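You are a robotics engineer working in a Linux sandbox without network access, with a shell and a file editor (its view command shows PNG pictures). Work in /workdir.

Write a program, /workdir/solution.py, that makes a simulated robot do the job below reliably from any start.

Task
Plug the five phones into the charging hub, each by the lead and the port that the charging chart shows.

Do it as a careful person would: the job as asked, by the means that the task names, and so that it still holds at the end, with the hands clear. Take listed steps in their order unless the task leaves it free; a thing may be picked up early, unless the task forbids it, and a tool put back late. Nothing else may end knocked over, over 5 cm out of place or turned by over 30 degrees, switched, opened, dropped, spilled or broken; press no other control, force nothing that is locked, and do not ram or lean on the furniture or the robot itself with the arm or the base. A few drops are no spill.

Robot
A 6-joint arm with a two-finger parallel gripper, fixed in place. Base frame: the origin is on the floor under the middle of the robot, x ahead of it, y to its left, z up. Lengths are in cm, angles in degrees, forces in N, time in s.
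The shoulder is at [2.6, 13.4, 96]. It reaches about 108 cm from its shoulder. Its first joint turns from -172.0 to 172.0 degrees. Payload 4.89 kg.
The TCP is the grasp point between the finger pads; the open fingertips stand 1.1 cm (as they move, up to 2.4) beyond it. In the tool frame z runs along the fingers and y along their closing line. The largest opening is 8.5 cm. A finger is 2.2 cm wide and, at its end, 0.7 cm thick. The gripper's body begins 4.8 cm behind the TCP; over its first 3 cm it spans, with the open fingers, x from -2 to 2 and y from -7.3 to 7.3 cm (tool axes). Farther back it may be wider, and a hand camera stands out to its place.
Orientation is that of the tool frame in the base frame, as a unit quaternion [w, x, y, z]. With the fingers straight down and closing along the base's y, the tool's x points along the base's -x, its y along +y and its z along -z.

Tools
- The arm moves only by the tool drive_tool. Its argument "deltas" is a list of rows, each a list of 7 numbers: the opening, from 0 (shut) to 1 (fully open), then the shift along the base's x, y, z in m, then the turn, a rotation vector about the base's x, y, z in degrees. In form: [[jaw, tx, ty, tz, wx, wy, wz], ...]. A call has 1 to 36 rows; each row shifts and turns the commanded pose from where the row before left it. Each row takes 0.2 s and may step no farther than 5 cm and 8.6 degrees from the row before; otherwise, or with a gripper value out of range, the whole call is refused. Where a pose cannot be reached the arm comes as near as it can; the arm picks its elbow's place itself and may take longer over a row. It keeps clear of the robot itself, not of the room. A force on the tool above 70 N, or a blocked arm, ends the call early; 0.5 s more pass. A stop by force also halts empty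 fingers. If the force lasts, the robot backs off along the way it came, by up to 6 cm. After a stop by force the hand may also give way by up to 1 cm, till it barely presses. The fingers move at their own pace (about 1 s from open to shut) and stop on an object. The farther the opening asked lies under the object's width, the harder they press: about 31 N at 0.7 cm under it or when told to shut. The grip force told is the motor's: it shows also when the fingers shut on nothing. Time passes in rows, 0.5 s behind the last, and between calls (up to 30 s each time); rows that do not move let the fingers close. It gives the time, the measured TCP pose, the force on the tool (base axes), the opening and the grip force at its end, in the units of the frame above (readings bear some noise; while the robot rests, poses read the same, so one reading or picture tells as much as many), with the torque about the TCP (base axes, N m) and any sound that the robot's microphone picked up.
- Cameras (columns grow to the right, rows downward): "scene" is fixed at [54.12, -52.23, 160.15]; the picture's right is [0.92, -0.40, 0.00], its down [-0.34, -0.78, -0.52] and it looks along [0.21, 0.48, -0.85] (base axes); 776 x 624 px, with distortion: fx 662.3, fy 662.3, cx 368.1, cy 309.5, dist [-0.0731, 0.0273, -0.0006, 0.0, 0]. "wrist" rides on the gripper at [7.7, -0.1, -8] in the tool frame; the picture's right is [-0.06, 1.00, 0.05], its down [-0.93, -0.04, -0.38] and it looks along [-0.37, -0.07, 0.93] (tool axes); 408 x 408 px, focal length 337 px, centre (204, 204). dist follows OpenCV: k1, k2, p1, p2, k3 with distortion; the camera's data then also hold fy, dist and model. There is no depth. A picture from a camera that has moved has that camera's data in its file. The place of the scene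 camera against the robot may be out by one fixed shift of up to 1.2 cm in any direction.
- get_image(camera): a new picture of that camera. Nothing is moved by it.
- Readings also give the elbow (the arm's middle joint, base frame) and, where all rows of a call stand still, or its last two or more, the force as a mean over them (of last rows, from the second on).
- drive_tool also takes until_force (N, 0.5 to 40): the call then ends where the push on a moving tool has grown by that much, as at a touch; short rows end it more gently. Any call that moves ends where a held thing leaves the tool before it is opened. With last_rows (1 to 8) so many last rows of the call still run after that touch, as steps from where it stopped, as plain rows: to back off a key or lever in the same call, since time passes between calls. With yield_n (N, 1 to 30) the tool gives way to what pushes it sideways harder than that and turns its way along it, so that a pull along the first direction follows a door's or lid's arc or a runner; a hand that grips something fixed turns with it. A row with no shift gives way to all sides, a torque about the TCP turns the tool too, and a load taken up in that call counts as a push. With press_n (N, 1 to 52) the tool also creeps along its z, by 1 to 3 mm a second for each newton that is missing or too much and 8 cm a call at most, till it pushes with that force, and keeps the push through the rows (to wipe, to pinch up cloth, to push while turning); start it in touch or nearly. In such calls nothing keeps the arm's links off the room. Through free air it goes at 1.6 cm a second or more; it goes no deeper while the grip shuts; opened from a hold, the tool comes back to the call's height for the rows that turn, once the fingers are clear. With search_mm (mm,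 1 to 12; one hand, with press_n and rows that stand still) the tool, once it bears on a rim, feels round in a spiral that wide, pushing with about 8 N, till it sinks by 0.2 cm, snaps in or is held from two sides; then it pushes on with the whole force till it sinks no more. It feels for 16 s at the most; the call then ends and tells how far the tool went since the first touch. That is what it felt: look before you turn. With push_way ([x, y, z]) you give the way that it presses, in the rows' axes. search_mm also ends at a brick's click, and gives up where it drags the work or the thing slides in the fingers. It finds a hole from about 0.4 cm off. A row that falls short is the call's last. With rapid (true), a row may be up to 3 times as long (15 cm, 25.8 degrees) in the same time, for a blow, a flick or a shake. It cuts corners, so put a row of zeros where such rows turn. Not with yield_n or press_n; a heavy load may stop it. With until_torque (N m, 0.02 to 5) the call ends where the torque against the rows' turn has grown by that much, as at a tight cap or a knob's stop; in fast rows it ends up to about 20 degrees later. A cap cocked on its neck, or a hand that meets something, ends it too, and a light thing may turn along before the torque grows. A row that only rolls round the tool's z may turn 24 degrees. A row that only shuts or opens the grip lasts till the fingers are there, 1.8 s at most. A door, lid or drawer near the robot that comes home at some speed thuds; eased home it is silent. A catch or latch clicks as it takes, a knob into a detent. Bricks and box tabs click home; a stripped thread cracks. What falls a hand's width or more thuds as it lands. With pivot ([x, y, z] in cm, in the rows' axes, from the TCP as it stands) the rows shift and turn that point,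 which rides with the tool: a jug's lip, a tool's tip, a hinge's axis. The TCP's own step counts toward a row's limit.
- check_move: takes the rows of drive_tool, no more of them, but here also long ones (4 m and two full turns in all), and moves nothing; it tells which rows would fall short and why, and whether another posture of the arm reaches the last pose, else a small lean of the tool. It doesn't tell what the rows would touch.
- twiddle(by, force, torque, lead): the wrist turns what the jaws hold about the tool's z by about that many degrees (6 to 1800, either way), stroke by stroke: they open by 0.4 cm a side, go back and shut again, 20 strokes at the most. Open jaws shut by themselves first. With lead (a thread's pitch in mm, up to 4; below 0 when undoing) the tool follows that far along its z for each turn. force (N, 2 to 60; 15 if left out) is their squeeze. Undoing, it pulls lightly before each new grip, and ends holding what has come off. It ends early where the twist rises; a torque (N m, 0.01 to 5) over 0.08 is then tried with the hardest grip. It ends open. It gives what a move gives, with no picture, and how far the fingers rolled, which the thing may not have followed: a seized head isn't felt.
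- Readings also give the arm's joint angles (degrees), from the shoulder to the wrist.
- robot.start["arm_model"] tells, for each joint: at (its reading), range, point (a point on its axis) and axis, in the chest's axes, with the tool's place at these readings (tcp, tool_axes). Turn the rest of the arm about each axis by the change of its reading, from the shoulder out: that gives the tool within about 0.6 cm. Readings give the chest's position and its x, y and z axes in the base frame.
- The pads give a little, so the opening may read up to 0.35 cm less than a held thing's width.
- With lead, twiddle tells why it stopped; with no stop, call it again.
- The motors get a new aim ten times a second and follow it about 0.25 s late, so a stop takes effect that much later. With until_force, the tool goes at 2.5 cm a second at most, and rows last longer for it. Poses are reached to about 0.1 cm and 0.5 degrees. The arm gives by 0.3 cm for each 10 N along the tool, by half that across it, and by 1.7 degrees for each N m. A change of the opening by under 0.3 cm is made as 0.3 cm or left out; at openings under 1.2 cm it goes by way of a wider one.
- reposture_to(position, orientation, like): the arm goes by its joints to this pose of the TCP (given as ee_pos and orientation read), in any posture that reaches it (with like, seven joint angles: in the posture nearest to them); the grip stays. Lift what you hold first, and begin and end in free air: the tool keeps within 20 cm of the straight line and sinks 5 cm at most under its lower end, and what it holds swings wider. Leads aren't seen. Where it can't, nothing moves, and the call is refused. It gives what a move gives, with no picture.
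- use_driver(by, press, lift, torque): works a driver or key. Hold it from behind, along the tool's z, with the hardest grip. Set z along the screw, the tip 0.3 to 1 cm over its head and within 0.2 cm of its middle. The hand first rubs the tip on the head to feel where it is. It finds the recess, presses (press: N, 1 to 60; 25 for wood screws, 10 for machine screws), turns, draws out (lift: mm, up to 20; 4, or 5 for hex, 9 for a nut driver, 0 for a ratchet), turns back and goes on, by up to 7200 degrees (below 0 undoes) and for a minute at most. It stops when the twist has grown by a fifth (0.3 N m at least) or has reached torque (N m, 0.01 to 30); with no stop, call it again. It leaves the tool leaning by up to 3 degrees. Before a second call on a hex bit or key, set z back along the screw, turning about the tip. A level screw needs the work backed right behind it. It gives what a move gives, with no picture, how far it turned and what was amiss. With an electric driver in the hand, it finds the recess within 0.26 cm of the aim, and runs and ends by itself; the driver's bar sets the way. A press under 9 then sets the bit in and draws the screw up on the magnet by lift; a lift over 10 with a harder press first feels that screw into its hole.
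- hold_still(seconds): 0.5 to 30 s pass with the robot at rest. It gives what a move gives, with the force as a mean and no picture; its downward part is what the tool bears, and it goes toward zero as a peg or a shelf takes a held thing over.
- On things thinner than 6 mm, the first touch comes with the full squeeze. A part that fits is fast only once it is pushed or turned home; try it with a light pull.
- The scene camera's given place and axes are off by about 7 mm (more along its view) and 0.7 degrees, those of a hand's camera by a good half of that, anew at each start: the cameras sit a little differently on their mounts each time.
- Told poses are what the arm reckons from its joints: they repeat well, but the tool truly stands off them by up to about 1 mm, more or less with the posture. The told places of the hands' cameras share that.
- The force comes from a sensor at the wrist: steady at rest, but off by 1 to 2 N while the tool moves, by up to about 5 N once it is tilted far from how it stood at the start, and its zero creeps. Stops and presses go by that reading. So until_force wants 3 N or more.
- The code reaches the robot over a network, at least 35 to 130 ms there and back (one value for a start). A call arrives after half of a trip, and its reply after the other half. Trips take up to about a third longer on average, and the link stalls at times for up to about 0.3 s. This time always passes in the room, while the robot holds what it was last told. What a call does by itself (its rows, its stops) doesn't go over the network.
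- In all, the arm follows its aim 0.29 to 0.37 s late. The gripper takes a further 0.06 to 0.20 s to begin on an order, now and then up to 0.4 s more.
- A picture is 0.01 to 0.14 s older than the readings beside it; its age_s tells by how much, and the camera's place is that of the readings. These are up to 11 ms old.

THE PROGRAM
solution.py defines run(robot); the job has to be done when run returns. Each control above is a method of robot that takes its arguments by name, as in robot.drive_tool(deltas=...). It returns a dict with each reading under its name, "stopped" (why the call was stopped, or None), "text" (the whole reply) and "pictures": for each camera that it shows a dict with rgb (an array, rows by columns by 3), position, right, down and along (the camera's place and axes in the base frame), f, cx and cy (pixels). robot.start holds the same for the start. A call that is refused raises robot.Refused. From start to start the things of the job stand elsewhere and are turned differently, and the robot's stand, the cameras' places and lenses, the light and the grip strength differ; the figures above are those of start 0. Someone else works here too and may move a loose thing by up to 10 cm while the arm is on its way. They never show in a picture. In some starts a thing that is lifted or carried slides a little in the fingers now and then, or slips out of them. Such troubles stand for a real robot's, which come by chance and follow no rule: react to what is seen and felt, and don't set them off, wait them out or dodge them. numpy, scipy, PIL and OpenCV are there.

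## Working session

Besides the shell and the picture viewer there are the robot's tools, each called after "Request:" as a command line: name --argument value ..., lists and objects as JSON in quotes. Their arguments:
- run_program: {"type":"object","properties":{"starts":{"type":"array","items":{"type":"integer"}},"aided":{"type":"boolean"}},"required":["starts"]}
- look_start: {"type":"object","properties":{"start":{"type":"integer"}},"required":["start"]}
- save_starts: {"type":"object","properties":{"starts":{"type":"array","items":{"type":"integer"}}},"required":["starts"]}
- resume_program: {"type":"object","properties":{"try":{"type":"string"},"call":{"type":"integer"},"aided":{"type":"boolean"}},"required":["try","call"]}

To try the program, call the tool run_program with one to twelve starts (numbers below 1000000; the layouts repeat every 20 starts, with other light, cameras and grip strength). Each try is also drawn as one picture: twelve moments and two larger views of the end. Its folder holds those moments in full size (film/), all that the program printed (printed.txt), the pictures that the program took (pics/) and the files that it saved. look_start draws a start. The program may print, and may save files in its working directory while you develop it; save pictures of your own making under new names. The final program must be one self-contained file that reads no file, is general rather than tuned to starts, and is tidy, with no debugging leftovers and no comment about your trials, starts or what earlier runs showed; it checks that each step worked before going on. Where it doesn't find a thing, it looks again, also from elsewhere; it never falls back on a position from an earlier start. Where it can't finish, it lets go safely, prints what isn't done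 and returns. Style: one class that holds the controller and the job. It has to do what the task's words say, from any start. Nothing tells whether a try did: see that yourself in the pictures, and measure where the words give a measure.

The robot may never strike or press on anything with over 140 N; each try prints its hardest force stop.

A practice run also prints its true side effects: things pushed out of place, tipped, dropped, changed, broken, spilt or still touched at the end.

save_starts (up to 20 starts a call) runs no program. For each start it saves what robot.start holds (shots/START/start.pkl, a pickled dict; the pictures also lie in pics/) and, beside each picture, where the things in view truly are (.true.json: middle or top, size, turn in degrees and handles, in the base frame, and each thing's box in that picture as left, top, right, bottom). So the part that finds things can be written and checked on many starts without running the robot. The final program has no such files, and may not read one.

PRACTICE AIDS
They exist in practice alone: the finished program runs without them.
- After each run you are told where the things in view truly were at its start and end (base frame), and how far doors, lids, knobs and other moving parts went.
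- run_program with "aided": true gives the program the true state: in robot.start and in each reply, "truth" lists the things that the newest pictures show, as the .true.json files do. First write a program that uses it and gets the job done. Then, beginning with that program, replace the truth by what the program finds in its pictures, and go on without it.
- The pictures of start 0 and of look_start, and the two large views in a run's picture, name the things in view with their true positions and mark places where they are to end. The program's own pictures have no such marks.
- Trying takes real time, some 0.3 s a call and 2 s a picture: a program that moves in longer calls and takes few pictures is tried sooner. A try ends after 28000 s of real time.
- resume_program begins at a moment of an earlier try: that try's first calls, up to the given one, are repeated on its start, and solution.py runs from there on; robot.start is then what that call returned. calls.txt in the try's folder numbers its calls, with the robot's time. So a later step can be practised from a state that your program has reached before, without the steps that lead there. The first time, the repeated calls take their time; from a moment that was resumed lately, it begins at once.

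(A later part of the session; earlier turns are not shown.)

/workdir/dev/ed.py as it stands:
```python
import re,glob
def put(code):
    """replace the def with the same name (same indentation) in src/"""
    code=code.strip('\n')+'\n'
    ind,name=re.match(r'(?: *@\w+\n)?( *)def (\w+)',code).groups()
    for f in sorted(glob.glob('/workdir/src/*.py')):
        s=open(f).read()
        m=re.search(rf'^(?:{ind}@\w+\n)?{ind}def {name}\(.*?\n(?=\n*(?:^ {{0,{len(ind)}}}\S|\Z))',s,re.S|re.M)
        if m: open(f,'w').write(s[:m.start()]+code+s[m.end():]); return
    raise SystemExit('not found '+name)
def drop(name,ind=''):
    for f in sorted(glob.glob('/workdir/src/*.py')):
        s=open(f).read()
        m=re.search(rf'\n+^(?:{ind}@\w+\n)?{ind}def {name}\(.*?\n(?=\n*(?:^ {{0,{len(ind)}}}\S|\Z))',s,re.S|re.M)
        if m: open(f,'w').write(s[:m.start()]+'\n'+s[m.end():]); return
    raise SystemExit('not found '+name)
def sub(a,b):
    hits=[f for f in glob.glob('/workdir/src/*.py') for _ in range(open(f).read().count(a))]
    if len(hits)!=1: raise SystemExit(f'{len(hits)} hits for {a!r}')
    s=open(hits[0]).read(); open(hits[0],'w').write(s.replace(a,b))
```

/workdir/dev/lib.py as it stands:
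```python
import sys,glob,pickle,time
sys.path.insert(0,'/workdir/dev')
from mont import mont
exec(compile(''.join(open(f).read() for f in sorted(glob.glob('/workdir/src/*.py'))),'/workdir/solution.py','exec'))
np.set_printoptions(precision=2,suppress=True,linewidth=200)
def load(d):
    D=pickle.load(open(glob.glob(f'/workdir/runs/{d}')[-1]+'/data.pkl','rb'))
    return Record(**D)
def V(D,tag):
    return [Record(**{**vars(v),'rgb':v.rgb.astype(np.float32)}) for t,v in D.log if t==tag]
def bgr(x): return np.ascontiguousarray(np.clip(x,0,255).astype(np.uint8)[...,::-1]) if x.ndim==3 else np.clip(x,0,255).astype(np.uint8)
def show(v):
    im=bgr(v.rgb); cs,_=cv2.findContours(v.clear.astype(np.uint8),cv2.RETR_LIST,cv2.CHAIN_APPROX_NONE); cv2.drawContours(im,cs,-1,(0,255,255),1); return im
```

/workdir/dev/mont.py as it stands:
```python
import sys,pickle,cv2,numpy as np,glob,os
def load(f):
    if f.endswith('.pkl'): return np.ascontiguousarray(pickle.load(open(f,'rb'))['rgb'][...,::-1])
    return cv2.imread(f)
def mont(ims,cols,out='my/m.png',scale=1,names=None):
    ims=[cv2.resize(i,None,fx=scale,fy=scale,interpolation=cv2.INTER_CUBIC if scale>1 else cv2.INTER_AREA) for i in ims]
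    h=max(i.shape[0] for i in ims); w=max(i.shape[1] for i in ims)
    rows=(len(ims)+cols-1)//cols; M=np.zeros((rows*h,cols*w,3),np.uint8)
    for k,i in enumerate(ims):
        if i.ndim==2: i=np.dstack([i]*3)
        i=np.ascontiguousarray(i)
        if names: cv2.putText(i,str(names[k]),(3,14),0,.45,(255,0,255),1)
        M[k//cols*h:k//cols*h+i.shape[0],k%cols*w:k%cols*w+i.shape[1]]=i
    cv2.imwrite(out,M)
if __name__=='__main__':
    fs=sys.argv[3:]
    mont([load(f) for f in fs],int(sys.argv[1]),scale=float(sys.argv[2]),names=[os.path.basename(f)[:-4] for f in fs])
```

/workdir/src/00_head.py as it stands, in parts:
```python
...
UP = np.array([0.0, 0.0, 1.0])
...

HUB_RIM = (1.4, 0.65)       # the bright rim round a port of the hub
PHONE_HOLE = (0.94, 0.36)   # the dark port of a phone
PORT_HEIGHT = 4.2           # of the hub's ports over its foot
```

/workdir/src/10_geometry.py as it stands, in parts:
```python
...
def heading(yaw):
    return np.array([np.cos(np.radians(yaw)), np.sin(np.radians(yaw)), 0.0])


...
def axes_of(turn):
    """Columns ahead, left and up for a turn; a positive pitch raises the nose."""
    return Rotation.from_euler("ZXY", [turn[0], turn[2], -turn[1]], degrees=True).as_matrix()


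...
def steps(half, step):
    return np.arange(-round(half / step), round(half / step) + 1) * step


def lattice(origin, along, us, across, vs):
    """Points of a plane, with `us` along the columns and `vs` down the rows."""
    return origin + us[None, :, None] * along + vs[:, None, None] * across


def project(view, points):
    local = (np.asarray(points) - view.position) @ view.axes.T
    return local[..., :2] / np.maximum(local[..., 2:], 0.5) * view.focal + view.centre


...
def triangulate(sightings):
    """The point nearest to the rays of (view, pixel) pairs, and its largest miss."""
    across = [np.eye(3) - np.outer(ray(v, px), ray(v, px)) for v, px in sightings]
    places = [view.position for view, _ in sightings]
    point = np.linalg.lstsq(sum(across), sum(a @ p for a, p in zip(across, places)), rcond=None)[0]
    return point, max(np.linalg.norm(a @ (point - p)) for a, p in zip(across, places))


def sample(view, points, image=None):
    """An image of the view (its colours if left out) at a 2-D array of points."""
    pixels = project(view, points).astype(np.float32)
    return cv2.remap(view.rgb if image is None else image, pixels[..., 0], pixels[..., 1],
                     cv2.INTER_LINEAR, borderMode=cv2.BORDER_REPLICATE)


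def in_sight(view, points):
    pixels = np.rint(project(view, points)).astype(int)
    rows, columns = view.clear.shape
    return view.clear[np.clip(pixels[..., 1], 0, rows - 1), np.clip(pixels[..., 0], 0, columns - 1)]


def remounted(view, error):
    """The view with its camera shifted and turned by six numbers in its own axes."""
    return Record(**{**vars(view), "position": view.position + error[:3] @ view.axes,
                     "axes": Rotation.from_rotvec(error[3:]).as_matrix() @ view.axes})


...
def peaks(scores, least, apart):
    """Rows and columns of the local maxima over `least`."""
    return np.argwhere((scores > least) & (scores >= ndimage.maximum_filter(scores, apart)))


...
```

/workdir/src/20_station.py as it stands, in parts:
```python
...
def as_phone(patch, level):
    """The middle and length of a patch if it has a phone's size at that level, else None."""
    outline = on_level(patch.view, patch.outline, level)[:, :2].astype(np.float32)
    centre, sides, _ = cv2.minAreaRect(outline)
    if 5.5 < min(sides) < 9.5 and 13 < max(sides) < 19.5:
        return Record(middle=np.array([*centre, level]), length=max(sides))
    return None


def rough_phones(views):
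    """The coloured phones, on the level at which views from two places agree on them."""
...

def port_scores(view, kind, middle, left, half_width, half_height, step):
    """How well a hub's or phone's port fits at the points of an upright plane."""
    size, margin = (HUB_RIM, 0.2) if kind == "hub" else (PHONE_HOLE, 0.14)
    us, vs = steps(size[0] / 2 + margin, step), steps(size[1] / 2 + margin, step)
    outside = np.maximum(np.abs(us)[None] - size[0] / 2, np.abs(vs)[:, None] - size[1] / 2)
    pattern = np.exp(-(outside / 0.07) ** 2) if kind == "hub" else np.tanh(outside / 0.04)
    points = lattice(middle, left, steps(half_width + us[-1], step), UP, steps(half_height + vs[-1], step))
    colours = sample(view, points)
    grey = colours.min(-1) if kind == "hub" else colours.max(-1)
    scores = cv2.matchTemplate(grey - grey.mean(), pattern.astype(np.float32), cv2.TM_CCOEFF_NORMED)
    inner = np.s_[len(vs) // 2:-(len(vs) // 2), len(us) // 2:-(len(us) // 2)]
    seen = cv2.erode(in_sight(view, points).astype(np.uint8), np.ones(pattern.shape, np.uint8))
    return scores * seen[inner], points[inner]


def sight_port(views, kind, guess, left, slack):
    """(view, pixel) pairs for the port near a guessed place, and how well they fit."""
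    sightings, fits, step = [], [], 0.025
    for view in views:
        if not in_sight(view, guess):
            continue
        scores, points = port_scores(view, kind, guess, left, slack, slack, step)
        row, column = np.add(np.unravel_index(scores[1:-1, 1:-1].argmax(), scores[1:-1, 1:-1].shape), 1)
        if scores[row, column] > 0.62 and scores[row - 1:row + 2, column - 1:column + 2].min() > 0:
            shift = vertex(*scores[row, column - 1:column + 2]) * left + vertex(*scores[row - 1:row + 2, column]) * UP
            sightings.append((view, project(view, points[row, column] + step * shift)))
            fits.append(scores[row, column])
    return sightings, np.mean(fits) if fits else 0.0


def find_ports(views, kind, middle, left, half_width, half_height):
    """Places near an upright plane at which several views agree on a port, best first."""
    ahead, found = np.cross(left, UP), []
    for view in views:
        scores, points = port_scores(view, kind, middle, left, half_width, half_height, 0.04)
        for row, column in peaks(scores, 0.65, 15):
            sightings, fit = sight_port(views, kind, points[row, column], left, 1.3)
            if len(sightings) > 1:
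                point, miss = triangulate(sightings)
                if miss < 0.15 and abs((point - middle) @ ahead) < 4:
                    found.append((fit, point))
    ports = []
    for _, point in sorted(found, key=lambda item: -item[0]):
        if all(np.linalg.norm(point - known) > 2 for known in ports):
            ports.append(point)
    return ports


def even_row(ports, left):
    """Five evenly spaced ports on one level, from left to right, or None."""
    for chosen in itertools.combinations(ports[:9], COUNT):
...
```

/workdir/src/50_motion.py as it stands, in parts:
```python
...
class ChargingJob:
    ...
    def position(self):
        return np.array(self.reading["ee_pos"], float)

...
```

Request:
run_program --starts '[1,4,5,6,7,9,14,15,16,17]' --aided true

```text
start 1: the program ran to its end; ended at 152 s after 216 calls; force stops 0; side effects: pressed on wallx- with the arm or base; picture: runs/008_start1/film.png
truly, at the start (base frame, cm): red lead middle [52.6, -23.9, 73.2]; wide red plug middle [61.3, -16.6, 73.5], turned -59.0 degrees; small red plug middle [65.2, -17.7, 73.4], turned -56.0 degrees; green lead middle [59.2, -0.1, 73.2]; wide green plug middle [73.2, 0.3, 73.5], turned -73.0 degrees; small green plug middle [69.5, -5.1, 73.4], turned -116.0 degrees; grey lead middle [53.4, -37.0, 73.2]; wide grey plug middle [65.7, -35.3, 73.5], turned -78.0 degrees; small grey plug middle [64.8, -43.3, 73.4], turned -133.0 degrees; black lead middle [51.8, -33.6, 73.3]; wide black plug middle [60.0, -27.6, 73.5], turned -95.0 degrees; small black plug middle [64.6, -27.5, 73.4], turned -50.0 degrees; orange lead middle [49.5, 12.1, 73.2]; wide orange plug middle [64.2, 18.3, 73.5], turned -72.0 degrees; small orange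 plug middle [59.3, 5.4, 73.4], turned -90.0 degrees
truly, at the end (base frame, cm): red lead middle [52.6, -23.9, 73.2]; wide red plug middle [61.3, -16.6, 73.5], turned -59.0 degrees; small red plug middle [65.2, -17.7, 73.4], turned -56.0 degrees; green lead middle [59.2, -0.1, 73.2]; wide green plug middle [73.2, 0.3, 73.5], turned -73.0 degrees; small green plug middle [69.5, -5.1, 73.4], turned -116.0 degrees; grey lead middle [53.4, -37.0, 73.2]; wide grey plug middle [65.7, -35.3, 73.5], turned -78.0 degrees; small grey plug middle [64.8, -43.3, 73.4], turned -133.0 degrees; black lead middle [51.8, -33.6, 73.3]; wide black plug middle [60.0, -27.6, 73.5], turned -95.0 degrees; small black plug middle [64.6, -27.5, 73.4], turned -50.0 degrees; orange lead middle [49.5, 12.1, 73.2]; wide orange plug middle [64.2, 18.3, 73.5], turned -72.0 degrees; small orange plug middle [59.3, 5.4, 73.4], turned -90.0 degrees; pink phone middle [84.0, 10.0, 77.4], turned -95.0 degrees
t 52.2 origin [ 74.22 -12.07  77.22] yaw -4.66 mount [-0.5   0.45 -0.03  0.   -0.01  0.01] n 26
[[  0.09 -31.71   0.18]
 [  0.12 -23.     0.15]
 [  0.21 -14.27   0.14]
 [  0.27  14.13   0.15]
 [  0.29  22.85   0.13]]
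[0.84 0.2  0.26 0.2  0.66 0.26 0.57 0.61 0.66 0.17 0.18 0.2  0.94 0.42 0.18] [-14, 23, -32, 14, -23]

start 4: the program ran to its end; ended at 156 s after 230 calls; force stops 0; side effects: none; picture: runs/008_start4/film.png
truly, at the start (base frame, cm): red lead middle [71.8, 12.8, 73.4]; wide red plug middle [80.7, 12.8, 73.7], turned -128.0 degrees; small red plug middle [86.3, 11.3, 73.6], turned -85.0 degrees; green lead middle [70.1, 29.5, 73.6]; wide green plug middle [82.8, 28.3, 73.7], turned -109.0 degrees; small green plug middle [80.5, 22.1, 73.6], turned -109.0 degrees; grey lead middle [73.1, -30.0, 73.4]; wide grey plug middle [77.6, -23.8, 73.7], turned -92.0 degrees; small grey plug middle [83.5, -19.9, 73.6], turned -25.0 degrees; black lead middle [70.3, -8.9, 73.4]; wide black plug middle [83.5, -2.0, 73.7], turned -38.0 degrees; small black plug middle [80.4, -15.1, 73.6], turned -86.0 degrees; orange lead middle [61.3, 25.8, 73.4]; wide orange plug middle [73.3, 31.4, 73.7], turned -79.0 degrees; small orange plug middle [74.3, 24.9, 73.6], turned -79.0 degrees
truly, at the end (base frame, cm): red lead middle [71.8, 12.8, 73.4]; wide red plug middle [80.7, 12.8, 73.7], turned -128.0 degrees; small red plug middle [86.3, 11.3, 73.6], turned -85.0 degrees; green lead middle [70.1, 29.5, 73.6]; wide green plug middle [82.8, 28.3, 73.7], turned -109.0 degrees; small green plug middle [80.5, 22.1, 73.6], turned -109.0 degrees; grey lead middle [73.1, -30.0, 73.4]; wide grey plug middle [77.6, -23.8, 73.7], turned -92.0 degrees; small grey plug middle [83.5, -19.9, 73.6], turned -25.0 degrees; black lead middle [70.3, -8.9, 73.4]; wide black plug middle [83.5, -2.0, 73.7], turned -38.0 degrees; small black plug middle [80.4, -15.1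, 73.6], turned -86.0 degrees; orange lead middle [61.3, 25.8, 73.4]; wide orange plug middle [73.3, 31.4, 73.7], turned -79.0 degrees; small orange plug middle [74.3, 24.9, 73.6], turned -79.0 degrees; pink phone middle [94.9, 35.4, 77.6], turned -84.0 degrees
t 54.1 origin [89.59 11.84 77.35] yaw 6.13 mount [ 0.37 -0.13  0.3  -0.    0.   -0.  ] n 26
[[  0.23 -31.7    0.2 ]
 [  0.23 -22.97   0.21]
 [  0.19 -14.25   0.21]
 [  0.08  14.14   0.21]
 [  0.06  22.85   0.22]]
[0.78 0.23 0.19 0.21 0.65 0.35 0.58 0.62 0.67 0.19 0.19 0.21 0.91 0.49 0.17] [-14, 23, -32, 14, -23]

start 5: the program ran to its end; ended at 165 s after 225 calls; force stops 0; side effects: none; picture: runs/008_start5/film.png
truly, at the start (base frame, cm): red lead middle [68.1, 1.0, 73.5]; wide red plug middle [81.0, -0.6, 73.8], turned -114.0 degrees; small red plug middle [78.6, -6.1, 73.7], turned -98.0 degrees; green lead middle [71.0, 6.7, 73.7]; wide green plug middle [79.4, 10.2, 73.8], turned -100.0 degrees; small green plug middle [85.1, 11.1, 73.7], turned -67.0 degrees; grey lead middle [55.1, -21.7, 73.5]; wide grey plug middle [69.8, -21.8, 73.8], turned -125.0 degrees; small grey plug middle [62.9, -30.5, 73.7], turned -94.0 degrees; black lead middle [65.5, -14.2, 73.5]; wide black plug middle [77.4, -15.8, 73.8], turned -103.0 degrees; small black plug middle [78.1, -17.9, 73.7], turned -103.0 degrees; orange lead middle [73.7, 14.4, 73.7]; wide orange plug middle [80.4, 25.6, 73.8], turned -41.0 degrees; small orange plug middle [87.3, 18.0, 73.7], turned -66.0 degrees
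truly, at the end (base frame, cm): red lead middle [68.1, 1.0, 73.5]; wide red plug middle [81.0, -0.6, 73.8], turned -114.0 degrees; small red plug middle [78.6, -6.1, 73.7], turned -98.0 degrees; green lead middle [71.0, 6.7, 73.7]; wide green plug middle [79.4, 10.2, 73.8], turned -100.0 degrees; small green plug middle [85.1, 11.1, 73.7], turned -67.0 degrees; grey lead middle [55.1, -21.7, 73.5]; wide grey plug middle [69.8, -21.8, 73.8], turned -125.0 degrees; small grey plug middle [62.9, -30.5, 73.7], turned -94.0 degrees; black lead middle [65.5, -14.2, 73.5]; wide black plug middle [77.4, -15.8, 73.8], turned -103.0 degrees; small black plug middle [78.1, -17.9, 73.7], turned -103.0 degrees; orange lead middle [73.7, 14.4, 73.7]; wide orange plug middle [80.4, 25.6, 73.8], turned -41.0 degrees; small orange plug middle [87.3, 18.0, 73.7], turned -66.0 degrees; pink phone middle [96.0, 23.1, 77.5], turned -93.0 degrees
t 56.6 origin [86.77  1.   77.49] yaw -3.53 mount [-0.14  0.1   0.85  0.01 -0.   -0.  ] n 26
[[  0.73 -31.33  -0.06]
 [  0.7  -22.97  -0.02]
 [  0.67 -14.6   -0.05]
 [  0.57  14.31  -0.05]
 [  0.51  22.66  -0.01]]
[0.79 0.25 0.26 0.26 0.68 0.33 0.61 0.65 0.69 0.22 0.22 0.23 0.93 0.49 0.23] [-15, 23, -31, 14, -23]

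start 6: the program ran to its end; ended at 167 s after 205 calls; force stops 0; side effects: none; picture: runs/008_start6/film.png
truly, at the start (base frame, cm): red lead middle [66.3, -16.1, 73.7]; wide red plug middle [77.8, -9.4, 73.9], turned -74.0 degrees; small red plug middle [79.2, -15.9, 73.8], turned -74.0 degrees; green lead middle [68.3, -4.8, 73.6]; wide green plug middle [78.0, -1.8, 73.9], turned -111.0 degrees; small green plug middle [82.8, -7.0, 73.8], turned -99.0 degrees; grey lead middle [63.6, -39.9, 73.6]; wide grey plug middle [77.4, -36.1, 73.9], turned -102.0 degrees; small grey plug middle [74.0, -48.6, 73.8], turned -87.0 degrees; black lead middle [58.1, -23.6, 73.7]; wide black plug middle [71.0, -22.1, 73.9], turned -98.0 degrees; small black plug middle [70.4, -28.5, 73.8], turned -98.0 degrees; orange lead middle [66.9, 13.8, 73.6]; wide orange plug middle [77.1, 20.1, 73.9], turned -92.0 degrees; small orange plug middle [80.8, 11.7, 73.8], turned -100.0 degrees
truly, at the end (base frame, cm): red lead middle [66.3, -16.1, 73.7]; wide red plug middle [77.8, -9.4, 73.9], turned -74.0 degrees; small red plug middle [79.2, -15.9, 73.8], turned -74.0 degrees; green lead middle [68.3, -4.8, 73.6]; wide green plug middle [78.0, -1.8, 73.9], turned -111.0 degrees; small green plug middle [82.8, -7.0, 73.8], turned -99.0 degrees; grey lead middle [63.6, -39.9, 73.6]; wide grey plug middle [77.4, -36.1, 73.9], turned -102.0 degrees; small grey plug middle [74.0, -48.6, 73.8], turned -87.0 degrees; black lead middle [58.1, -23.6, 73.7]; wide black plug middle [71.0, -22.1, 73.9], turned -98.0 degrees; small black plug middle [70.4, -28.5, 73.8], turned -98.0 degrees; orange lead middle [66.9, 13.8, 73.6]; purple phone middle [93.0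, -26.7, 77.6], turned -95.0 degrees; yellow phone middle [95.7, 2.1, 77.6], turned -95.0 degrees; white phone middle [92.2, -35.0, 77.6], turned -95.0 degrees
Traceback (most recent call last):
  File "solution.py", line 550, in run
    j.tag='station'; hub,ports,cols=j.find_station(); out.update(hub=hub,ports=ports,cols=cols)
                                    ~~~~~~~~~~~~~~^^
  File "solution.py", line 519, in find_station
    raise RuntimeError("the ports of the hub and the phones were not all found")
RuntimeError: the ports of the hub and the phones were not all found

start 7: the program ran to its end; ended at 196 s after 282 calls; force stops 0; side effects: none; picture: runs/008_start7/film.png
truly, at the start (base frame, cm): red lead middle [60.9, -2.8, 73.1]; wide red plug middle [75.6, -0.4, 73.3], turned -92.0 degrees; small red plug middle [70.5, -3.1, 73.3], turned -63.0 degrees; green lead middle [55.3, 10.8, 73.3]; wide green plug middle [69.8, 12.9, 73.3], turned -85.0 degrees; small green plug middle [64.5, 2.4, 73.3], turned -115.0 degrees; grey lead middle [62.4, -30.2, 73.1]; wide grey plug middle [74.9, -25.2, 73.3], turned -84.0 degrees; small grey plug middle [75.1, -32.5, 73.3], turned -76.0 degrees; black lead middle [54.5, -19.2, 73.2]; wide black plug middle [66.0, -16.1, 73.3], turned -43.0 degrees; small black plug middle [64.6, -13.0, 73.3], turned -34.0 degrees; orange lead middle [61.8, 19.1, 73.4]; wide orange plug middle [68.0, 22.7, 73.3], turned -134.0 degrees; small orange plug middle [73.9, 26.0, 73.4], turned -90.0 degrees; purple phone middle [85.8, -17.2, 77.2], turned -96.0 degrees
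truly, at the end (base frame, cm): red lead middle [60.9, -2.8, 73.1]; wide red plug middle [75.6, -0.4, 73.3], turned -92.0 degrees; small red plug middle [70.5, -3.1, 73.3], turned -63.0 degrees; green lead middle [55.3, 10.8, 73.3]; wide green plug middle [69.8, 12.9, 73.3], turned -85.0 degrees; small green plug middle [64.5, 2.4, 73.3], turned -115.0 degrees; grey lead middle [62.4, -30.2, 73.1]; wide grey plug middle [74.9, -25.2, 73.3], turned -84.0 degrees; small grey plug middle [75.1, -32.5, 73.3], turned -76.0 degrees; black lead middle [54.5, -19.2, 73.2]; wide black plug middle [66.0, -16.1, 73.3], turned -43.0 degrees; small black plug middle [64.6, -13.0, 73.3], turned -34.0 degrees; orange lead middle [61.8, 19.1, 73.4]; wide orange plug middle [68.0, 22.7, 73.3], turned -134.0 degrees; small orange plug middle [73.9, 26.0, 73.4], turned -90.0 degrees; pink phone middle [89.9, 19.8, 77.2], turned -96.0 degrees
t 97.1 origin [79.59 -1.99 77.04] yaw -6.87 mount [ 0.55 -0.03  0.09 -0.    0.02 -0.01] n 48
[[  0.48 -31.6    0.15]
 [  0.42 -22.99   0.16]
 [  0.34 -14.37   0.16]
 [  0.04  14.2    0.16]
 [ -0.01  22.81   0.12]]
[0.75 0.24 0.19 0.22 0.64 0.34 0.57 0.61 0.66 0.19 0.2  0.21 0.91 0.49 0.17] [-14, 23, -32, 14, -23]

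start 9: the program ran to its end; ended at 165 s after 216 calls; force stops 1, the hardest at 87 N; side effects: none; picture: runs/008_start9/film.png
truly, at the start (base frame, cm): red lead middle [53.5, -15.5, 73.3]; wide red plug middle [61.7, -5.1, 73.4], turned -53.0 degrees; small red plug middle [65.5, -10.4, 73.4], turned -53.0 degrees; green lead middle [45.7, 6.5, 73.2]; wide green plug middle [56.7, 7.5, 73.4], turned -143.0 degrees; small green plug middle [57.3, -3.0, 73.4], turned -117.0 degrees; grey lead middle [59.3, -27.6, 73.2]; wide grey plug middle [72.5, -33.8, 73.4], turned -135.0 degrees; small grey plug middle [66.6, -36.1, 73.4], turned -118.0 degrees; black lead middle [51.5, -18.6, 73.5]; wide black plug middle [63.2, -17.3, 73.5], turned -96.0 degrees; small black plug middle [64.8, -23.6, 73.4], turned -108.0 degrees; orange lead middle [52.6, 18.0, 73.2]; wide orange plug middle [66.0, 20.3, 73.4], turned -57.0 degrees; small orange plug middle [62.5, 10.6, 73.4], turned -96.0 degrees
truly, at the end (base frame, cm): red lead middle [53.5, -15.5, 73.3]; wide red plug middle [61.7, -5.1, 73.4], turned -53.0 degrees; small red plug middle [65.5, -10.4, 73.4], turned -53.0 degrees; green lead middle [45.7, 6.5, 73.2]; wide green plug middle [56.7, 7.5, 73.4], turned -143.0 degrees; small green plug middle [57.3, -3.0, 73.4], turned -117.0 degrees; grey lead middle [59.3, -27.6, 73.2]; wide grey plug middle [72.5, -33.8, 73.4], turned -135.0 degrees; small grey plug middle [66.6, -36.1, 73.4], turned -118.0 degrees; black lead middle [51.5, -18.6, 73.5]; wide black plug middle [63.2, -17.3, 73.5], turned -96.0 degrees; small black plug middle [64.8, -23.6, 73.4], turned -108.0 degrees; orange lead middle [52.6, 18.0, 73.2]; wide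 orange plug middle [66.0, 20.3, 73.4], turned -57.0 degrees; small orange plug middle [62.5, 10.6, 73.4], turned -96.0 degrees; pink phone middle [81.8, 17.0, 77.3], turned -88.0 degrees
t 56.1 origin [74.89 -6.19 77.17] yaw 2.50 mount [ 0.19  0.32  0.15 -0.   -0.01  0.  ] n 26
[[  0.22 -31.7    0.12]
 [  0.26 -23.     0.07]
 [  0.29 -14.3    0.09]
 [  0.3   14.15   0.12]
 [  0.32  22.85   0.12]]
[0.79 0.22 0.21 0.21 0.64 0.31 0.58 0.62 0.67 0.19 0.19 0.19 0.95 0.49 0.17] [-14, 23, -32, 14, -23]

start 14: the program ran to its end; ended at 158 s after 216 calls; force stops 0; side effects: none; picture: runs/008_start14/film.png
truly, at the start (base frame, cm): red lead middle [54.1, -6.6, 72.9]; wide red plug middle [66.7, -10.4, 73.0], turned -140.0 degrees; small red plug middle [60.2, -19.1, 73.0], turned -110.0 degrees; green lead middle [61.7, 1.5, 72.8]; wide green plug middle [75.7, -0.3, 73.0], turned -126.0 degrees; small green plug middle [70.0, 0.5, 73.0], turned -48.0 degrees; grey lead middle [45.3, -28.5, 72.7]; wide grey plug middle [55.8, -23.7, 73.0], turned -129.0 degrees; small grey plug middle [58.9, -35.0, 73.0], turned -99.0 degrees; black lead middle [60.6, -34.2, 72.8]; wide black plug middle [71.6, -26.9, 73.0], turned -71.0 degrees; small black plug middle [73.7, -33.2, 73.0], turned -71.0 degrees; orange lead middle [50.2, 2.6, 72.9]; wide orange plug middle [62.4, 11.1, 73.0], turned -50.0 degrees; small orange plug middle [61.9, 1.9, 73.0], turned -76.0 degrees; yellow phone middle [86.3, 1.6, 77.1], turned -93.0 degrees
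truly, at the end (base frame, cm): red lead middle [54.1, -6.6, 72.9]; wide red plug middle [66.7, -10.4, 73.0], turned -140.0 degrees; small red plug middle [60.2, -19.1, 73.0], turned -110.0 degrees; green lead middle [61.7, 1.5, 72.8]; wide green plug middle [75.7, -0.3, 73.0], turned -126.0 degrees; small green plug middle [70.0, 0.5, 73.0], turned -48.0 degrees; grey lead middle [45.3, -28.5, 72.7]; wide grey plug middle [55.8, -23.7, 73.0], turned -129.0 degrees; small grey plug middle [58.9, -35.0, 73.0], turned -99.0 degrees; black lead middle [60.6, -34.2, 72.8]; wide black plug middle [71.6, -26.9, 73.0], turned -71.0 degrees; small black plug middle [73.7, -33.2, 73.0], turned -71.0 degrees; orange lead middle [50.2, 2.6, 72.9]; wide orange plug middle [62.4, 11.1, 73.0], turned -50.0 degrees; small orange plug middle [61.9, 1.9, 73.0], turned -76.0 degrees; pink phone middle [86.7, 10.7, 77.1], turned -93.0 degrees
t 54.3 origin [ 77.83 -11.99  76.77] yaw -2.18 mount [ 0.07 -0.11  0.48  0.   -0.    0.01] n 26
[[ -0.49 -32.19   0.44]
 [ -0.41 -23.     0.39]
 [ -0.36 -13.81   0.41]
 [ -0.14  13.91   0.4 ]
 [ -0.11  23.09   0.39]]
[0.84 0.21 0.24 0.2  0.66 0.28 0.59 0.63 0.68 0.2  0.2  0.21 1.   0.47 0.18] [-14, 23, -32, 14, -23]

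start 15: the program ran to its end; ended at 176 s after 216 calls; force stops 0; side effects: none; picture: runs/008_start15/film.png
truly, at the start (base frame, cm): red lead middle [55.4, 3.9, 72.8]; wide red plug middle [67.3, 9.9, 73.0], turned -69.0 degrees; small red plug middle [68.5, 1.7, 73.0], turned -83.0 degrees; green lead middle [52.0, 13.0, 72.8]; wide green plug middle [60.1, 21.1, 73.0], turned -73.0 degrees; small green plug middle [65.6, 17.2, 73.0], turned -51.0 degrees; grey lead middle [58.7, -24.3, 72.9]; wide grey plug middle [68.5, -23.7, 73.1], turned -60.0 degrees; small grey plug middle [71.3, -28.0, 73.0], turned -87.0 degrees; black lead middle [48.2, -6.7, 72.9]; wide black plug middle [55.9, 3.8, 73.1], turned -41.0 degrees; small black plug middle [60.7, -3.6, 73.0], turned -98.0 degrees; orange lead middle [53.7, 40.6, 72.8]; wide orange plug middle [67.0, 34.2, 73.0], turned -102.0 degrees; small orange plug middle [60.0, 34.2, 73.0], turned -78.0 degrees; charger middle [51.9, -50.8, 73.4], turned -33.0 degrees
truly, at the end (base frame, cm): red lead middle [55.4, 3.9, 72.8]; wide red plug middle [67.3, 9.9, 73.0], turned -69.0 degrees; small red plug middle [68.5, 1.7, 73.0], turned -83.0 degrees; green lead middle [52.0, 13.0, 72.8]; wide green plug middle [60.1, 21.1, 73.0], turned -73.0 degrees; small green plug middle [65.6, 17.2, 73.0], turned -51.0 degrees; grey lead middle [58.7, -24.3, 72.9]; wide grey plug middle [68.5, -23.7, 73.1], turned -60.0 degrees; small grey plug middle [71.3, -28.0, 73.0], turned -87.0 degrees; black lead middle [48.2, -6.7, 72.9]; wide black plug middle [55.9, 3.8, 73.1], turned -41.0 degrees; small black plug middle [60.7, -3.6, 73.0], turned -98.0 degrees; orange lead middle [53.7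, 40.6, 72.8]; wide orange plug middle [67.0, 34.2, 73.0], turned -102.0 degrees; small orange plug middle [60.0, 34.2, 73.0], turned -78.0 degrees; pink phone middle [76.8, 33.1, 77.0], turned -85.0 degrees
t 60.6 origin [70.98  9.69 76.79] yaw 5.13 mount [-0.37  0.28  0.02  0.    0.01 -0.  ] n 26
[[  0.27 -31.8    0.14]
 [  0.27 -23.02   0.09]
 [ -0.32 -14.18   0.15]
 [  0.23  14.11   0.17]
 [  0.26  22.89   0.12]]
[0.78 0.25 0.22 0.24 0.65 0.33 0.59 0.62 0.67 0.21 0.21 0.22 0.89 0.48 0.18] [-14, 23, -32, 14, -23]

start 16: the program ran to its end; ended at 169 s after 216 calls; force stops 0; side effects: none; picture: runs/008_start16/film.png
truly, at the start (base frame, cm): red lead middle [51.4, -22.2, 73.4]; wide red plug middle [63.5, -15.7, 73.6], turned -53.0 degrees; small red plug middle [61.2, -19.1, 73.6], turned -60.0 degrees; green lead middle [53.7, -7.7, 73.3]; wide green plug middle [62.6, -2.4, 73.6], turned -70.0 degrees; small green plug middle [69.3, -8.9, 73.5], turned -86.0 degrees; grey lead middle [53.0, -36.9, 73.3]; wide grey plug middle [65.8, -32.3, 73.6], turned -119.0 degrees; small grey plug middle [64.7, -42.4, 73.5], turned -77.0 degrees; black lead middle [46.7, -33.0, 73.4]; wide black plug middle [57.8, -25.9, 73.6], turned -85.0 degrees; small black plug middle [60.6, -38.4, 73.5], turned -96.0 degrees; orange lead middle [52.5, 15.9, 73.3]; wide orange plug middle [67.3, 10.7, 73.6], turned -133.0 degrees; small orange plug middle [58.0, 7.9, 73.5], turned -100.0 degrees; white phone middle [79.7, -35.3, 77.7], turned -90.0 degrees
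truly, at the end (base frame, cm): red lead middle [51.4, -22.2, 73.4]; wide red plug middle [63.5, -15.7, 73.6], turned -53.0 degrees; small red plug middle [61.2, -19.1, 73.6], turned -60.0 degrees; green lead middle [53.7, -7.7, 73.3]; wide green plug middle [62.6, -2.4, 73.6], turned -70.0 degrees; small green plug middle [69.3, -8.9, 73.5], turned -86.0 degrees; grey lead middle [53.0, -36.9, 73.3]; wide grey plug middle [65.8, -32.3, 73.6], turned -119.0 degrees; small grey plug middle [64.7, -42.4, 73.5], turned -77.0 degrees; black lead middle [46.7, -33.0, 73.4]; wide black plug middle [57.8, -25.9, 73.6], turned -85.0 degrees; small black plug middle [60.6, -38.4, 73.5], turned -96.0 degrees; orange lead middle [52.5, 15.9, 73.3]; wide orange plug middle [67.3, 10.7, 73.6], turned -133.0 degrees; small orange plug middle [58.0, 7.9, 73.5], turned -100.0 degrees; pink phone middle [80.1, 10.8, 77.7], turned -90.0 degrees
t 58.4 origin [ 72.1  -12.19  77.37] yaw -0.22 mount [ 0.03 -0.02 -0.78  0.01  0.    0.01] n 26
[[ -0.29 -32.18   0.37]
 [ -0.27 -22.99   0.36]
 [ -0.23 -13.81   0.37]
 [ -0.1   13.93   0.36]
 [ -0.03  23.12   0.33]]
[0.79 0.22 0.17 0.22 0.66 0.33 0.6  0.62 0.67 0.2  0.19 0.2  0.93 0.48 0.14] [-14, 23, -32, 14, -23]

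start 17: the program ran to its end; ended at 72 s after 115 calls; force stops 0; side effects: none; picture: runs/008_start17/film.png
truly, at the start (base frame, cm): red lead middle [66.9, -1.0, 73.9]; wide red plug middle [78.0, 1.9, 74.2], turned -121.0 degrees; small red plug middle [79.9, -4.3, 74.1], turned -69.0 degrees; green lead middle [72.5, 6.5, 74.1]; wide green plug middle [78.2, 15.4, 74.2], turned -74.0 degrees; small green plug middle [86.9, 12.1, 74.1], turned -66.0 degrees; grey lead middle [60.6, -21.9, 73.9]; wide grey plug middle [66.4, -10.4, 74.2], turned -2.0 degrees; small grey plug middle [70.2, -16.6, 74.3], turned -86.0 degrees; black lead middle [72.2, -15.5, 74.0]; wide black plug middle [82.1, -6.7, 74.2], turned -63.0 degrees; small black plug middle [85.0, -12.6, 74.1], turned -63.0 degrees; orange lead middle [70.3, 32.3, 73.9]; wide orange plug middle [80.7, 25.3, 74.2], turned -148.0 degrees; small orange plug middle [75.8, 20.4, 74.1], turned -171.0 degrees
truly, at the end (base frame, cm): red lead middle [66.9, -1.0, 73.9]; wide red plug middle [78.0, 1.9, 74.2], turned -121.0 degrees; small red plug middle [79.9, -4.3, 74.1], turned -69.0 degrees; green lead middle [72.5, 6.5, 74.1]; wide green plug middle [78.2, 15.4, 74.2], turned -74.0 degrees; grey lead middle [60.6, -21.9, 73.9]; wide grey plug middle [66.4, -10.4, 74.2], turned -2.0 degrees; small grey plug middle [70.2, -16.6, 74.3], turned -86.0 degrees; black lead middle [72.2, -15.5, 74.0]; wide black plug middle [82.1, -6.7, 74.2], turned -63.0 degrees; small black plug middle [85.0, -12.6, 74.1], turned -63.0 degrees; orange lead middle [70.3, 32.3, 73.9]; small orange plug middle [75.8, 20.4, 74.1], turned -171.0 degrees; blue phone middle [99.8, -24.6, 78.3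], turned -88.0 degrees; charger middle [68.7, -42.9, 74.6], turned -127.0 degrees; white phone middle [99.4, -15.4, 78.3], turned -88.0 degrees
Traceback (most recent call last):
  File "solution.py", line 550, in run
    j.tag='station'; hub,ports,cols=j.find_station(); out.update(hub=hub,ports=ports,cols=cols)
                                    ~~~~~~~~~~~~~~^^
  File "solution.py", line 519, in find_station
    raise RuntimeError("the ports of the hub and the phones were not all found")
RuntimeError: the ports of the hub and the phones were not all found
```

```bash
cd /workdir; cat > dev/t1.py <<'EOF'
from lib import *
ims=[]
for s in (6,7,17):
    D=load(f'008_start{s}'); vs=V(D,'station'); print(s,D.origin,D.yaw,D.mount,len(vs))
    left=heading(D.yaw+90)
    print([p.middle for p in rough_phones(vs[:5])])
    sc=[v for v in vs if v.position[2]<100][:11]
    print(np.array([v.position for v in sc]).T)
    print(find_ports(sc,'hub',D.origin,left,50,3.5))
    print(find_ports(sc,'phone',D.origin,left,55,3))
    ims+=[show(vs[0]),show(sc[0]),show(sc[4]),show(sc[8])]
mont(ims,4,scale=.8)
for s in (1,9):
    D=load(f'008_start{s}'); print(np.array([v.position for t,v in D.log[-8:]]).T, np.array([v.position for v in V(D,'survey')]).T)
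EOF
python3 dev/t1.py
```

```text
6 [ 86.47 -11.36  77.56] -5.276704813933364 [-0.08 -0.29  0.27 -0.    0.   -0.01] 70
[array([ 91.7 , -43.18,  78.34]), array([ 92.91, -26.44,  78.34]), array([95.39,  2.56, 78.34]), array([96.12, 10.72, 78.34])]
[[ 70.82  70.28  69.82  69.29  68.83  68.32  67.81  67.3   66.82  66.3   65.82]
 [ 15.06   9.11   3.13  -2.87  -8.87 -14.84 -20.79 -26.82 -32.75 -38.75 -44.74]
 [ 90.39  90.43  90.41  90.41  90.39  90.43  90.39  90.39  90.4   90.44  90.41]]
[array([ 86.35, -11.3 ,  78.08]), array([87.  , -4.33, 78.07]), array([86.64, -7.82, 78.08]), array([ 86.03, -14.78,  78.06]), array([ 85.72, -18.26,  78.07])]
[array([88.26,  2.9 , 78.01]), array([ 84.84, -34.25,  78.01]), array([89.03, 11.22, 78.01]), array([ 84.1 , -42.57,  78.02]), array([ 86.46, -14.73,  77.74]), array([86.91, -7.92, 77.89]), array([ 85.98, -18.19,  77.87]), array([ 83.21, -41.89,  76.06]), array([88.66,  8.67, 75.37]), array([ 82.18, -24.13,  78.27]), array([ 86.16, -27.22,  74.71]), array([ 84.  , -30.39,  76.27]), array([86.91, 12.18, 77.05])]
7 [79.59 -1.99 77.04] -6.870394065025749 [ 0.55 -0.03  0.09 -0.    0.02 -0.01] 48
[array([ 83.59, -34.09,  77.69]), array([ 85.45, -17.13,  77.69]), array([88.6 , 11.32, 77.69]), array([89.42, 19.9 , 77.69])]
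[[ 64.34  63.76  63.05  62.4   61.72  61.1   60.41  59.71  59.06  58.42  57.75]
 [ 26.28  20.25  14.24   8.28   2.27  -3.73  -9.68 -15.7  -21.71 -27.73 -33.69]
 [ 89.74  89.75  89.73  89.79  89.72  89.72  89.74  89.7   89.73  89.72  89.71]]
[array([79.  , -5.66, 77.21]), array([80.08,  4.78, 77.25]), array([78.62, -9.14, 77.2 ]), array([79.32, -2.17, 77.25]), array([79.74,  1.3 , 77.22])]
[array([ 77.19, -25.08,  77.3 ]), array([82.18, 20.43, 77.33]), array([81.3 , 11.87, 77.29]), array([ 76.25, -33.65,  77.31]), array([ 78.19, -16.54,  77.29]), array([79.98,  1.16, 77.04]), array([78.67, -5.56, 77.44]), array([78.62, -9.  , 77.21]), array([79.83,  4.86, 77.43]), array([78.99, -2.14, 77.48])]
17 [88.21  4.89 79.37] 2.3437153588283763 [0. 0. 0. 0. 0. 0.] 40
[array([ 98.83, -24.38,  79.37]), array([98.14, -6.26, 79.37]), array([97.06, 21.32, 79.37]), array([96.55, 30.42, 79.37])]
[[ 69.78  70.    70.29  70.51  70.77  70.99  71.27  71.46  71.7   71.95  72.25]
 [ 33.53  27.44  21.38  15.28   9.23   3.16  -2.96  -8.97 -15.03 -21.18 -27.24]
 [ 91.46  91.44  91.45  91.44  91.41  91.41  91.41  91.44  91.44  91.45  91.45]]
[]
[array([ 90.97, -15.88,  78.84]), array([89.34, 20.94, 78.86]), array([88.93, 30.12, 78.89]), array([ 91.44, -25.09,  78.85]), array([90.38,  0.04, 78.53]), array([90.55, -6.7 , 78.91]), array([89.77, 14.09, 78.58]), array([90.24,  3.6 , 78.55]), array([90.04,  7.1 , 78.57]), array([90.08, 10.54, 78.45]), array([89.22, 33.07, 75.55])]
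[[56.8  59.29 55.38 47.14 61.39 64.3  60.41 52.25]
 [14.3   4.73 -4.17  5.72 23.58 17.82  8.86 18.82]
 [94.43 96.31 93.9  92.9  95.09 96.35 93.88 93.  ]] [[ 61.49  60.27  58.96  57.64  56.39]
 [ 17.91   1.92 -14.03 -29.98 -45.96]
 [111.07 111.07 111.07 111.09 111.06]]
[[58.88 62.5  59.75 50.31 61.61 65.96 63.25 53.79]
 [19.4  10.27  0.92  9.71 27.67 20.09 10.69 19.49]
 [94.57 96.67 94.45 93.23 94.59 96.35 94.09 92.93]] [[ 58.66  59.37  60.04  60.68  61.37]
 [ 22.72   6.62  -9.38 -25.37 -41.38]
 [110.92 110.98 110.96 110.94 110.94]]
```

View /workdir/my/m.png

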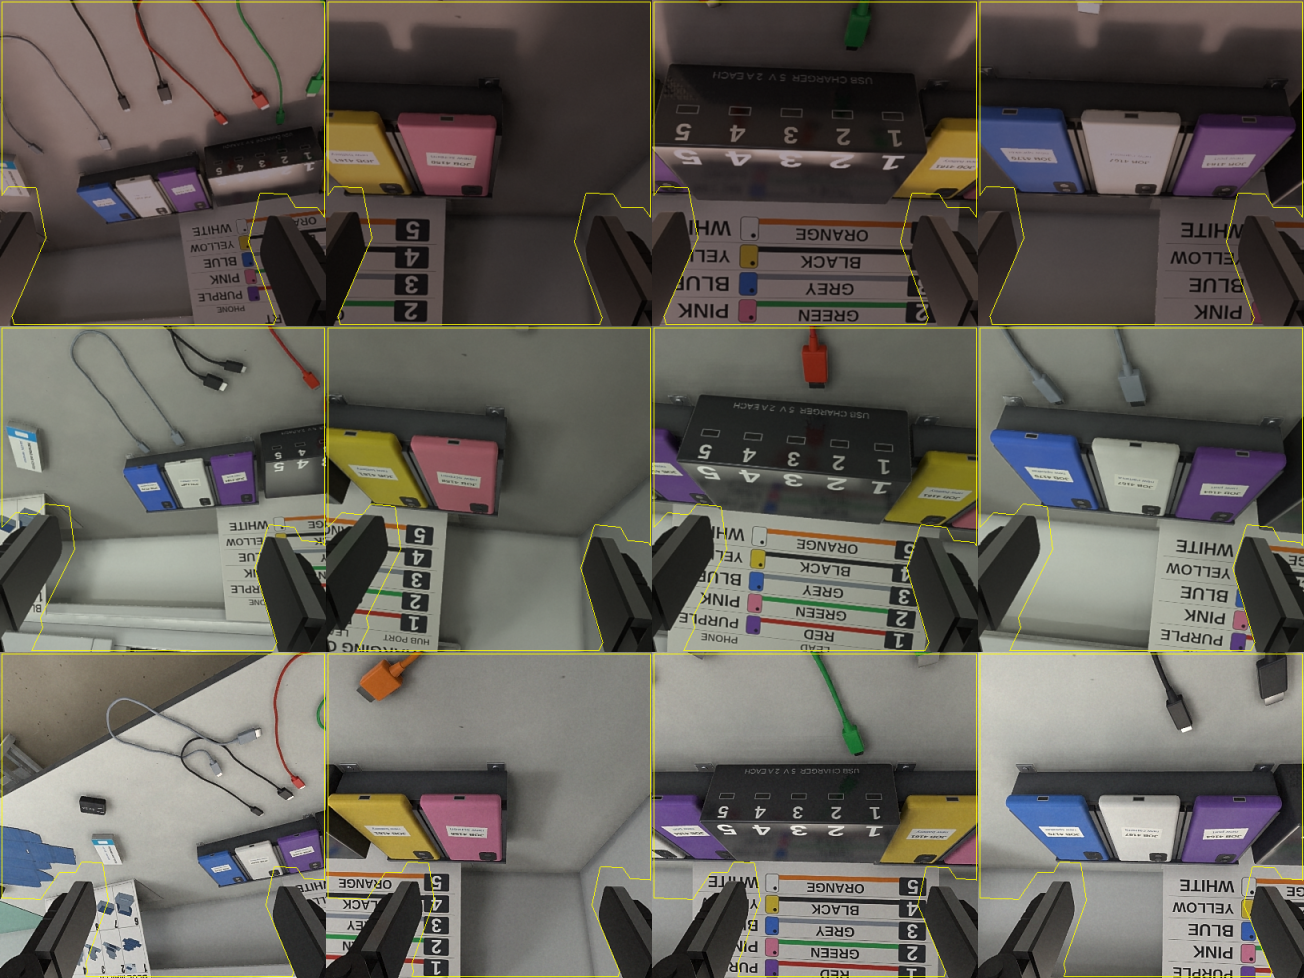

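```bash
cd /workdir; cat > /tmp/e.py <<'EOF'
import sys; sys.path.insert(0,'/workdir/dev')
from ed import *
sub('''HUB_RIM = (1.4, 0.65)       # the bright rim round a port of the hub
PHONE_HOLE = (0.94, 0.36)   # the dark port of a phone
''','''HOLES = {"hub": (1.3, 0.54), "phone": (0.94, 0.36)}
RIM = 0.09                  # the bright edging of a port
''')
put('''
def port_scores(view, kind, middle, left, half_width, half_height, step):
    """How well a dark hole in a bright rim explains the picture at points of an upright plane."""
    width, height = HOLES[kind]
    us, vs = steps(width / 2 + 0.3, step), steps(height / 2 + 0.19, step)
    outside = np.maximum(np.abs(us)[None] - width / 2, np.abs(vs)[:, None] - height / 2)
    hole, whole = (1 - np.tanh(outside / 0.07)) / 2, (1 - np.tanh((outside - RIM) / 0.07)) / 2
    parts = np.stack([np.ones(hole.size), hole.ravel(), whole.ravel()], 1)
    patterns = np.vstack([np.linalg.qr(parts)[0].T[1:], np.linalg.pinv(parts)[1]])
    points = lattice(middle, left, steps(half_width + us[-1], step), UP, steps(half_height + vs[-1], step))
    colours = cv2.GaussianBlur(sample(view, points), (0, 0), 0.035 / step).astype(float)
    first, second, darker = (cv2.filter2D(colours, -1, pattern.reshape(hole.shape)) for pattern in patterns)
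    spread = cv2.blur(colours ** 2, hole.shape[::-1]) - cv2.blur(colours, hole.shape[::-1]) ** 2
    scores = (first ** 2 + second ** 2).sum(-1) / (hole.size * (spread.sum(-1) + 2))
    seen = cv2.erode(in_sight(view, points).astype(np.uint8), np.ones(hole.shape, np.uint8))
    inner = np.s_[len(vs) // 2:-(len(vs) // 2), len(us) // 2:-(len(us) // 2)]
    return (scores * seen * (darker.sum(-1) < 0))[inner], points[inner]
''')
sub("if scores[row, column] > 0.62 and","if scores[row, column] > 0.55 and")
put('''
def find_ports(views, kind, middle, left, half_width, half_height):
    """Places near an upright plane at which several views agree on a port, best first."""
    ahead, spots, guesses, ports = np.cross(left, UP), [], [], []
    for view in views:
        scores, points = port_scores(view, kind, middle, left, half_width, half_height, 0.05)
        spots += [(view, project(view, points[row, column])) for row, column in peaks(scores, 0.35, 15)]
    for pair in itertools.combinations(spots, 2):
        point, miss = triangulate(pair)
        if (miss < 0.12 and abs((point - middle) @ ahead) < 3.5
                and all(np.linalg.norm(point - known) > 0.4 for known in guesses)):
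            guesses.append(point)
    for guess in guesses:
        sightings, fit = sight_port(views, kind, guess, left, 0.3)
        if len(sightings) > 1:
            point, miss = triangulate(sightings)
            if miss < 0.12 and all(np.linalg.norm(point - known) > 0.5 for _, known in ports):
                ports.append((fit, point))
    return [point for _, point in sorted(ports, key=lambda port: -port[0])]
''')
sub("length=max(sides))\n    return None","length=max(sides) - 1.5)\n    return None")
EOF
python3 /tmp/e.py; cat > dev/t1.py <<'EOF'
from lib import *
ims=[]
for s in (1,4,5,6,7,9,14,15,16,17):
    D=load(f'008_start{s}'); vs=V(D,'station'); t=time.time()
    A=axes_of((D.yaw,0,0)); left=A[:,1]
    sc=[remounted(v,D.mount) for v in vs if v.position[2]<100][:11]
    for kind in ('hub','phone'):
        P=find_ports(sc,kind,D.origin,left,55,3.5 if kind=='hub' else 1.2)
        print(s,kind,' '.join('(%.2f %.1f %.2f|%.2f)'%(*((p-D.origin)@A),sight_port(sc,kind,p,left,.2)[1]) for p in P[2:7]),'%.1f'%(time.time()-t))
    if s in (1,5,9,16):
        G=lattice(D.origin-UP*3.6,-left,np.arange(-54,52,.1),-A[:,0],np.arange(-3,34,.1))
        best=np.full(G.shape[:2],1e9); im=np.zeros(G.shape)
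        for v in V(D,'survey'):
            d=np.where(in_sight(v,G),np.linalg.norm(G-v.position,axis=-1),1e9); im[d<best]=sample(v,G)[d<best]; best=np.minimum(d,best)
        ims.append(bgr(im))
mont(ims,1)
EOF
python3 dev/t1.py
```

```text
1 hub (-0.06 -3.5 0.02|0.92) (-0.02 3.5 0.03|0.91) (0.02 7.0 0.00|0.90) (1.24 -18.6 0.42|0.57) 2.7
1 phone (0.27 14.1 0.16|0.86) (-0.03 3.5 0.03|0.78) (-0.07 0.0 0.05|0.78) (-0.05 -7.0 0.01|0.77) (0.09 -31.7 0.18|0.77) 3.9
4 hub (-0.12 3.5 0.04|0.91) (-0.09 -7.0 0.08|0.91) (-0.11 0.0 0.08|0.89) (2.85 -5.6 -1.93|0.76) (2.79 4.6 -1.94|0.75) 3.0
4 phone (0.06 22.9 0.23|0.86) (0.23 -31.7 0.20|0.81) (0.19 -14.2 0.21|0.77) (-0.11 3.5 0.04|0.76) (-0.10 -3.5 0.05|0.76) 4.4
5 hub (-0.04 -0.0 0.04|0.87) (-0.01 7.0 0.01|0.86) (-0.04 -3.5 0.04|0.83) (3.16 2.0 -2.09|0.82) 3.1
5 phone (-0.01 3.5 -0.02|0.79) (-0.00 7.0 0.01|0.79) (-0.02 -3.5 0.02|0.79) (0.70 -23.0 -0.01|0.77) (0.59 14.3 -0.05|0.72) 4.6
6 hub (-0.09 3.5 0.08|0.85) (-0.05 -7.0 0.05|0.85) (-0.06 7.0 0.04|0.85) 2.7
6 phone (0.55 22.7 0.02|0.79) (0.55 -31.4 -0.04|0.72) (-0.11 3.5 0.09|0.67) (-0.06 -3.5 0.04|0.71) (0.56 -14.6 -0.01|0.68) 4.0
7 hub (-0.16 -3.5 0.10|0.93) (-0.16 0.0 0.12|0.91) (-0.22 3.5 0.11|0.91) 3.7
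7 phone (0.03 14.2 0.19|0.82) (0.36 -14.4 0.17|0.78) (0.43 -31.6 0.21|0.76) (-0.22 3.5 0.10|0.71) (-0.05 -7.0 0.08|0.72) 5.0
9 hub (0.09 3.5 -0.05|0.89) (0.09 7.0 -0.05|0.90) (0.06 -3.5 -0.06|0.89) (3.14 1.8 -2.20|0.70) 5.2
9 phone (0.32 22.8 0.13|0.83) (0.23 -31.7 0.11|0.80) (0.29 -14.3 0.08|0.79) (0.04 -7.0 -0.06|0.72) (0.06 -3.5 -0.06|0.70) 6.5
14 hub (0.01 7.0 0.05|0.90) (-0.11 -3.5 0.05|0.89) (-0.04 -0.0 0.05|0.88) (-0.41 -23.0 0.42|0.66) (-0.13 13.9 0.43|0.61) 2.9
14 phone (-0.13 13.9 0.41|0.94) (-0.49 -32.2 0.44|0.89) (-0.36 -13.8 0.41|0.89) (-0.07 -7.0 0.08|0.67) (-0.11 -3.5 0.04|0.64) 4.1
15 hub (0.03 -7.0 -0.02|0.91) (0.03 -0.0 -0.02|0.89) (0.05 7.0 -0.04|0.89) (3.04 1.7 -2.06|0.72) (3.04 -5.4 -2.06|0.70) 2.8
15 phone (0.23 14.1 0.18|0.86) (0.26 -31.8 0.14|0.80) (-0.32 -14.2 0.15|0.78) (0.01 -3.5 0.01|0.72) (0.03 -0.0 -0.03|0.71) 4.2
16 hub (-0.03 -7.0 -0.00|0.91) (0.00 3.5 -0.00|0.90) (-0.00 0.0 -0.01|0.90) (3.06 -1.1 -2.01|0.80) (3.07 6.0 -2.00|0.80) 3.0
16 phone (-0.03 23.1 0.34|0.88) (-0.29 -32.2 0.37|0.83) (-0.23 -13.8 0.37|0.82) (0.04 7.0 0.00|0.78) (-0.02 -3.5 -0.00|0.77) 4.7
17 hub (2.04 -4.9 -0.84|0.91) (2.00 9.1 -0.86|0.90) (2.01 5.6 -0.86|0.89) (1.92 -20.9 -0.47|0.63) 3.8
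17 phone (1.76 25.2 -0.48|0.89) (1.84 -11.7 -0.47|0.87) (-2.25 -1.3 2.05|0.86) (1.99 -30.1 -0.51|0.85) (-2.34 -4.0 2.04|0.85) 5.7
```

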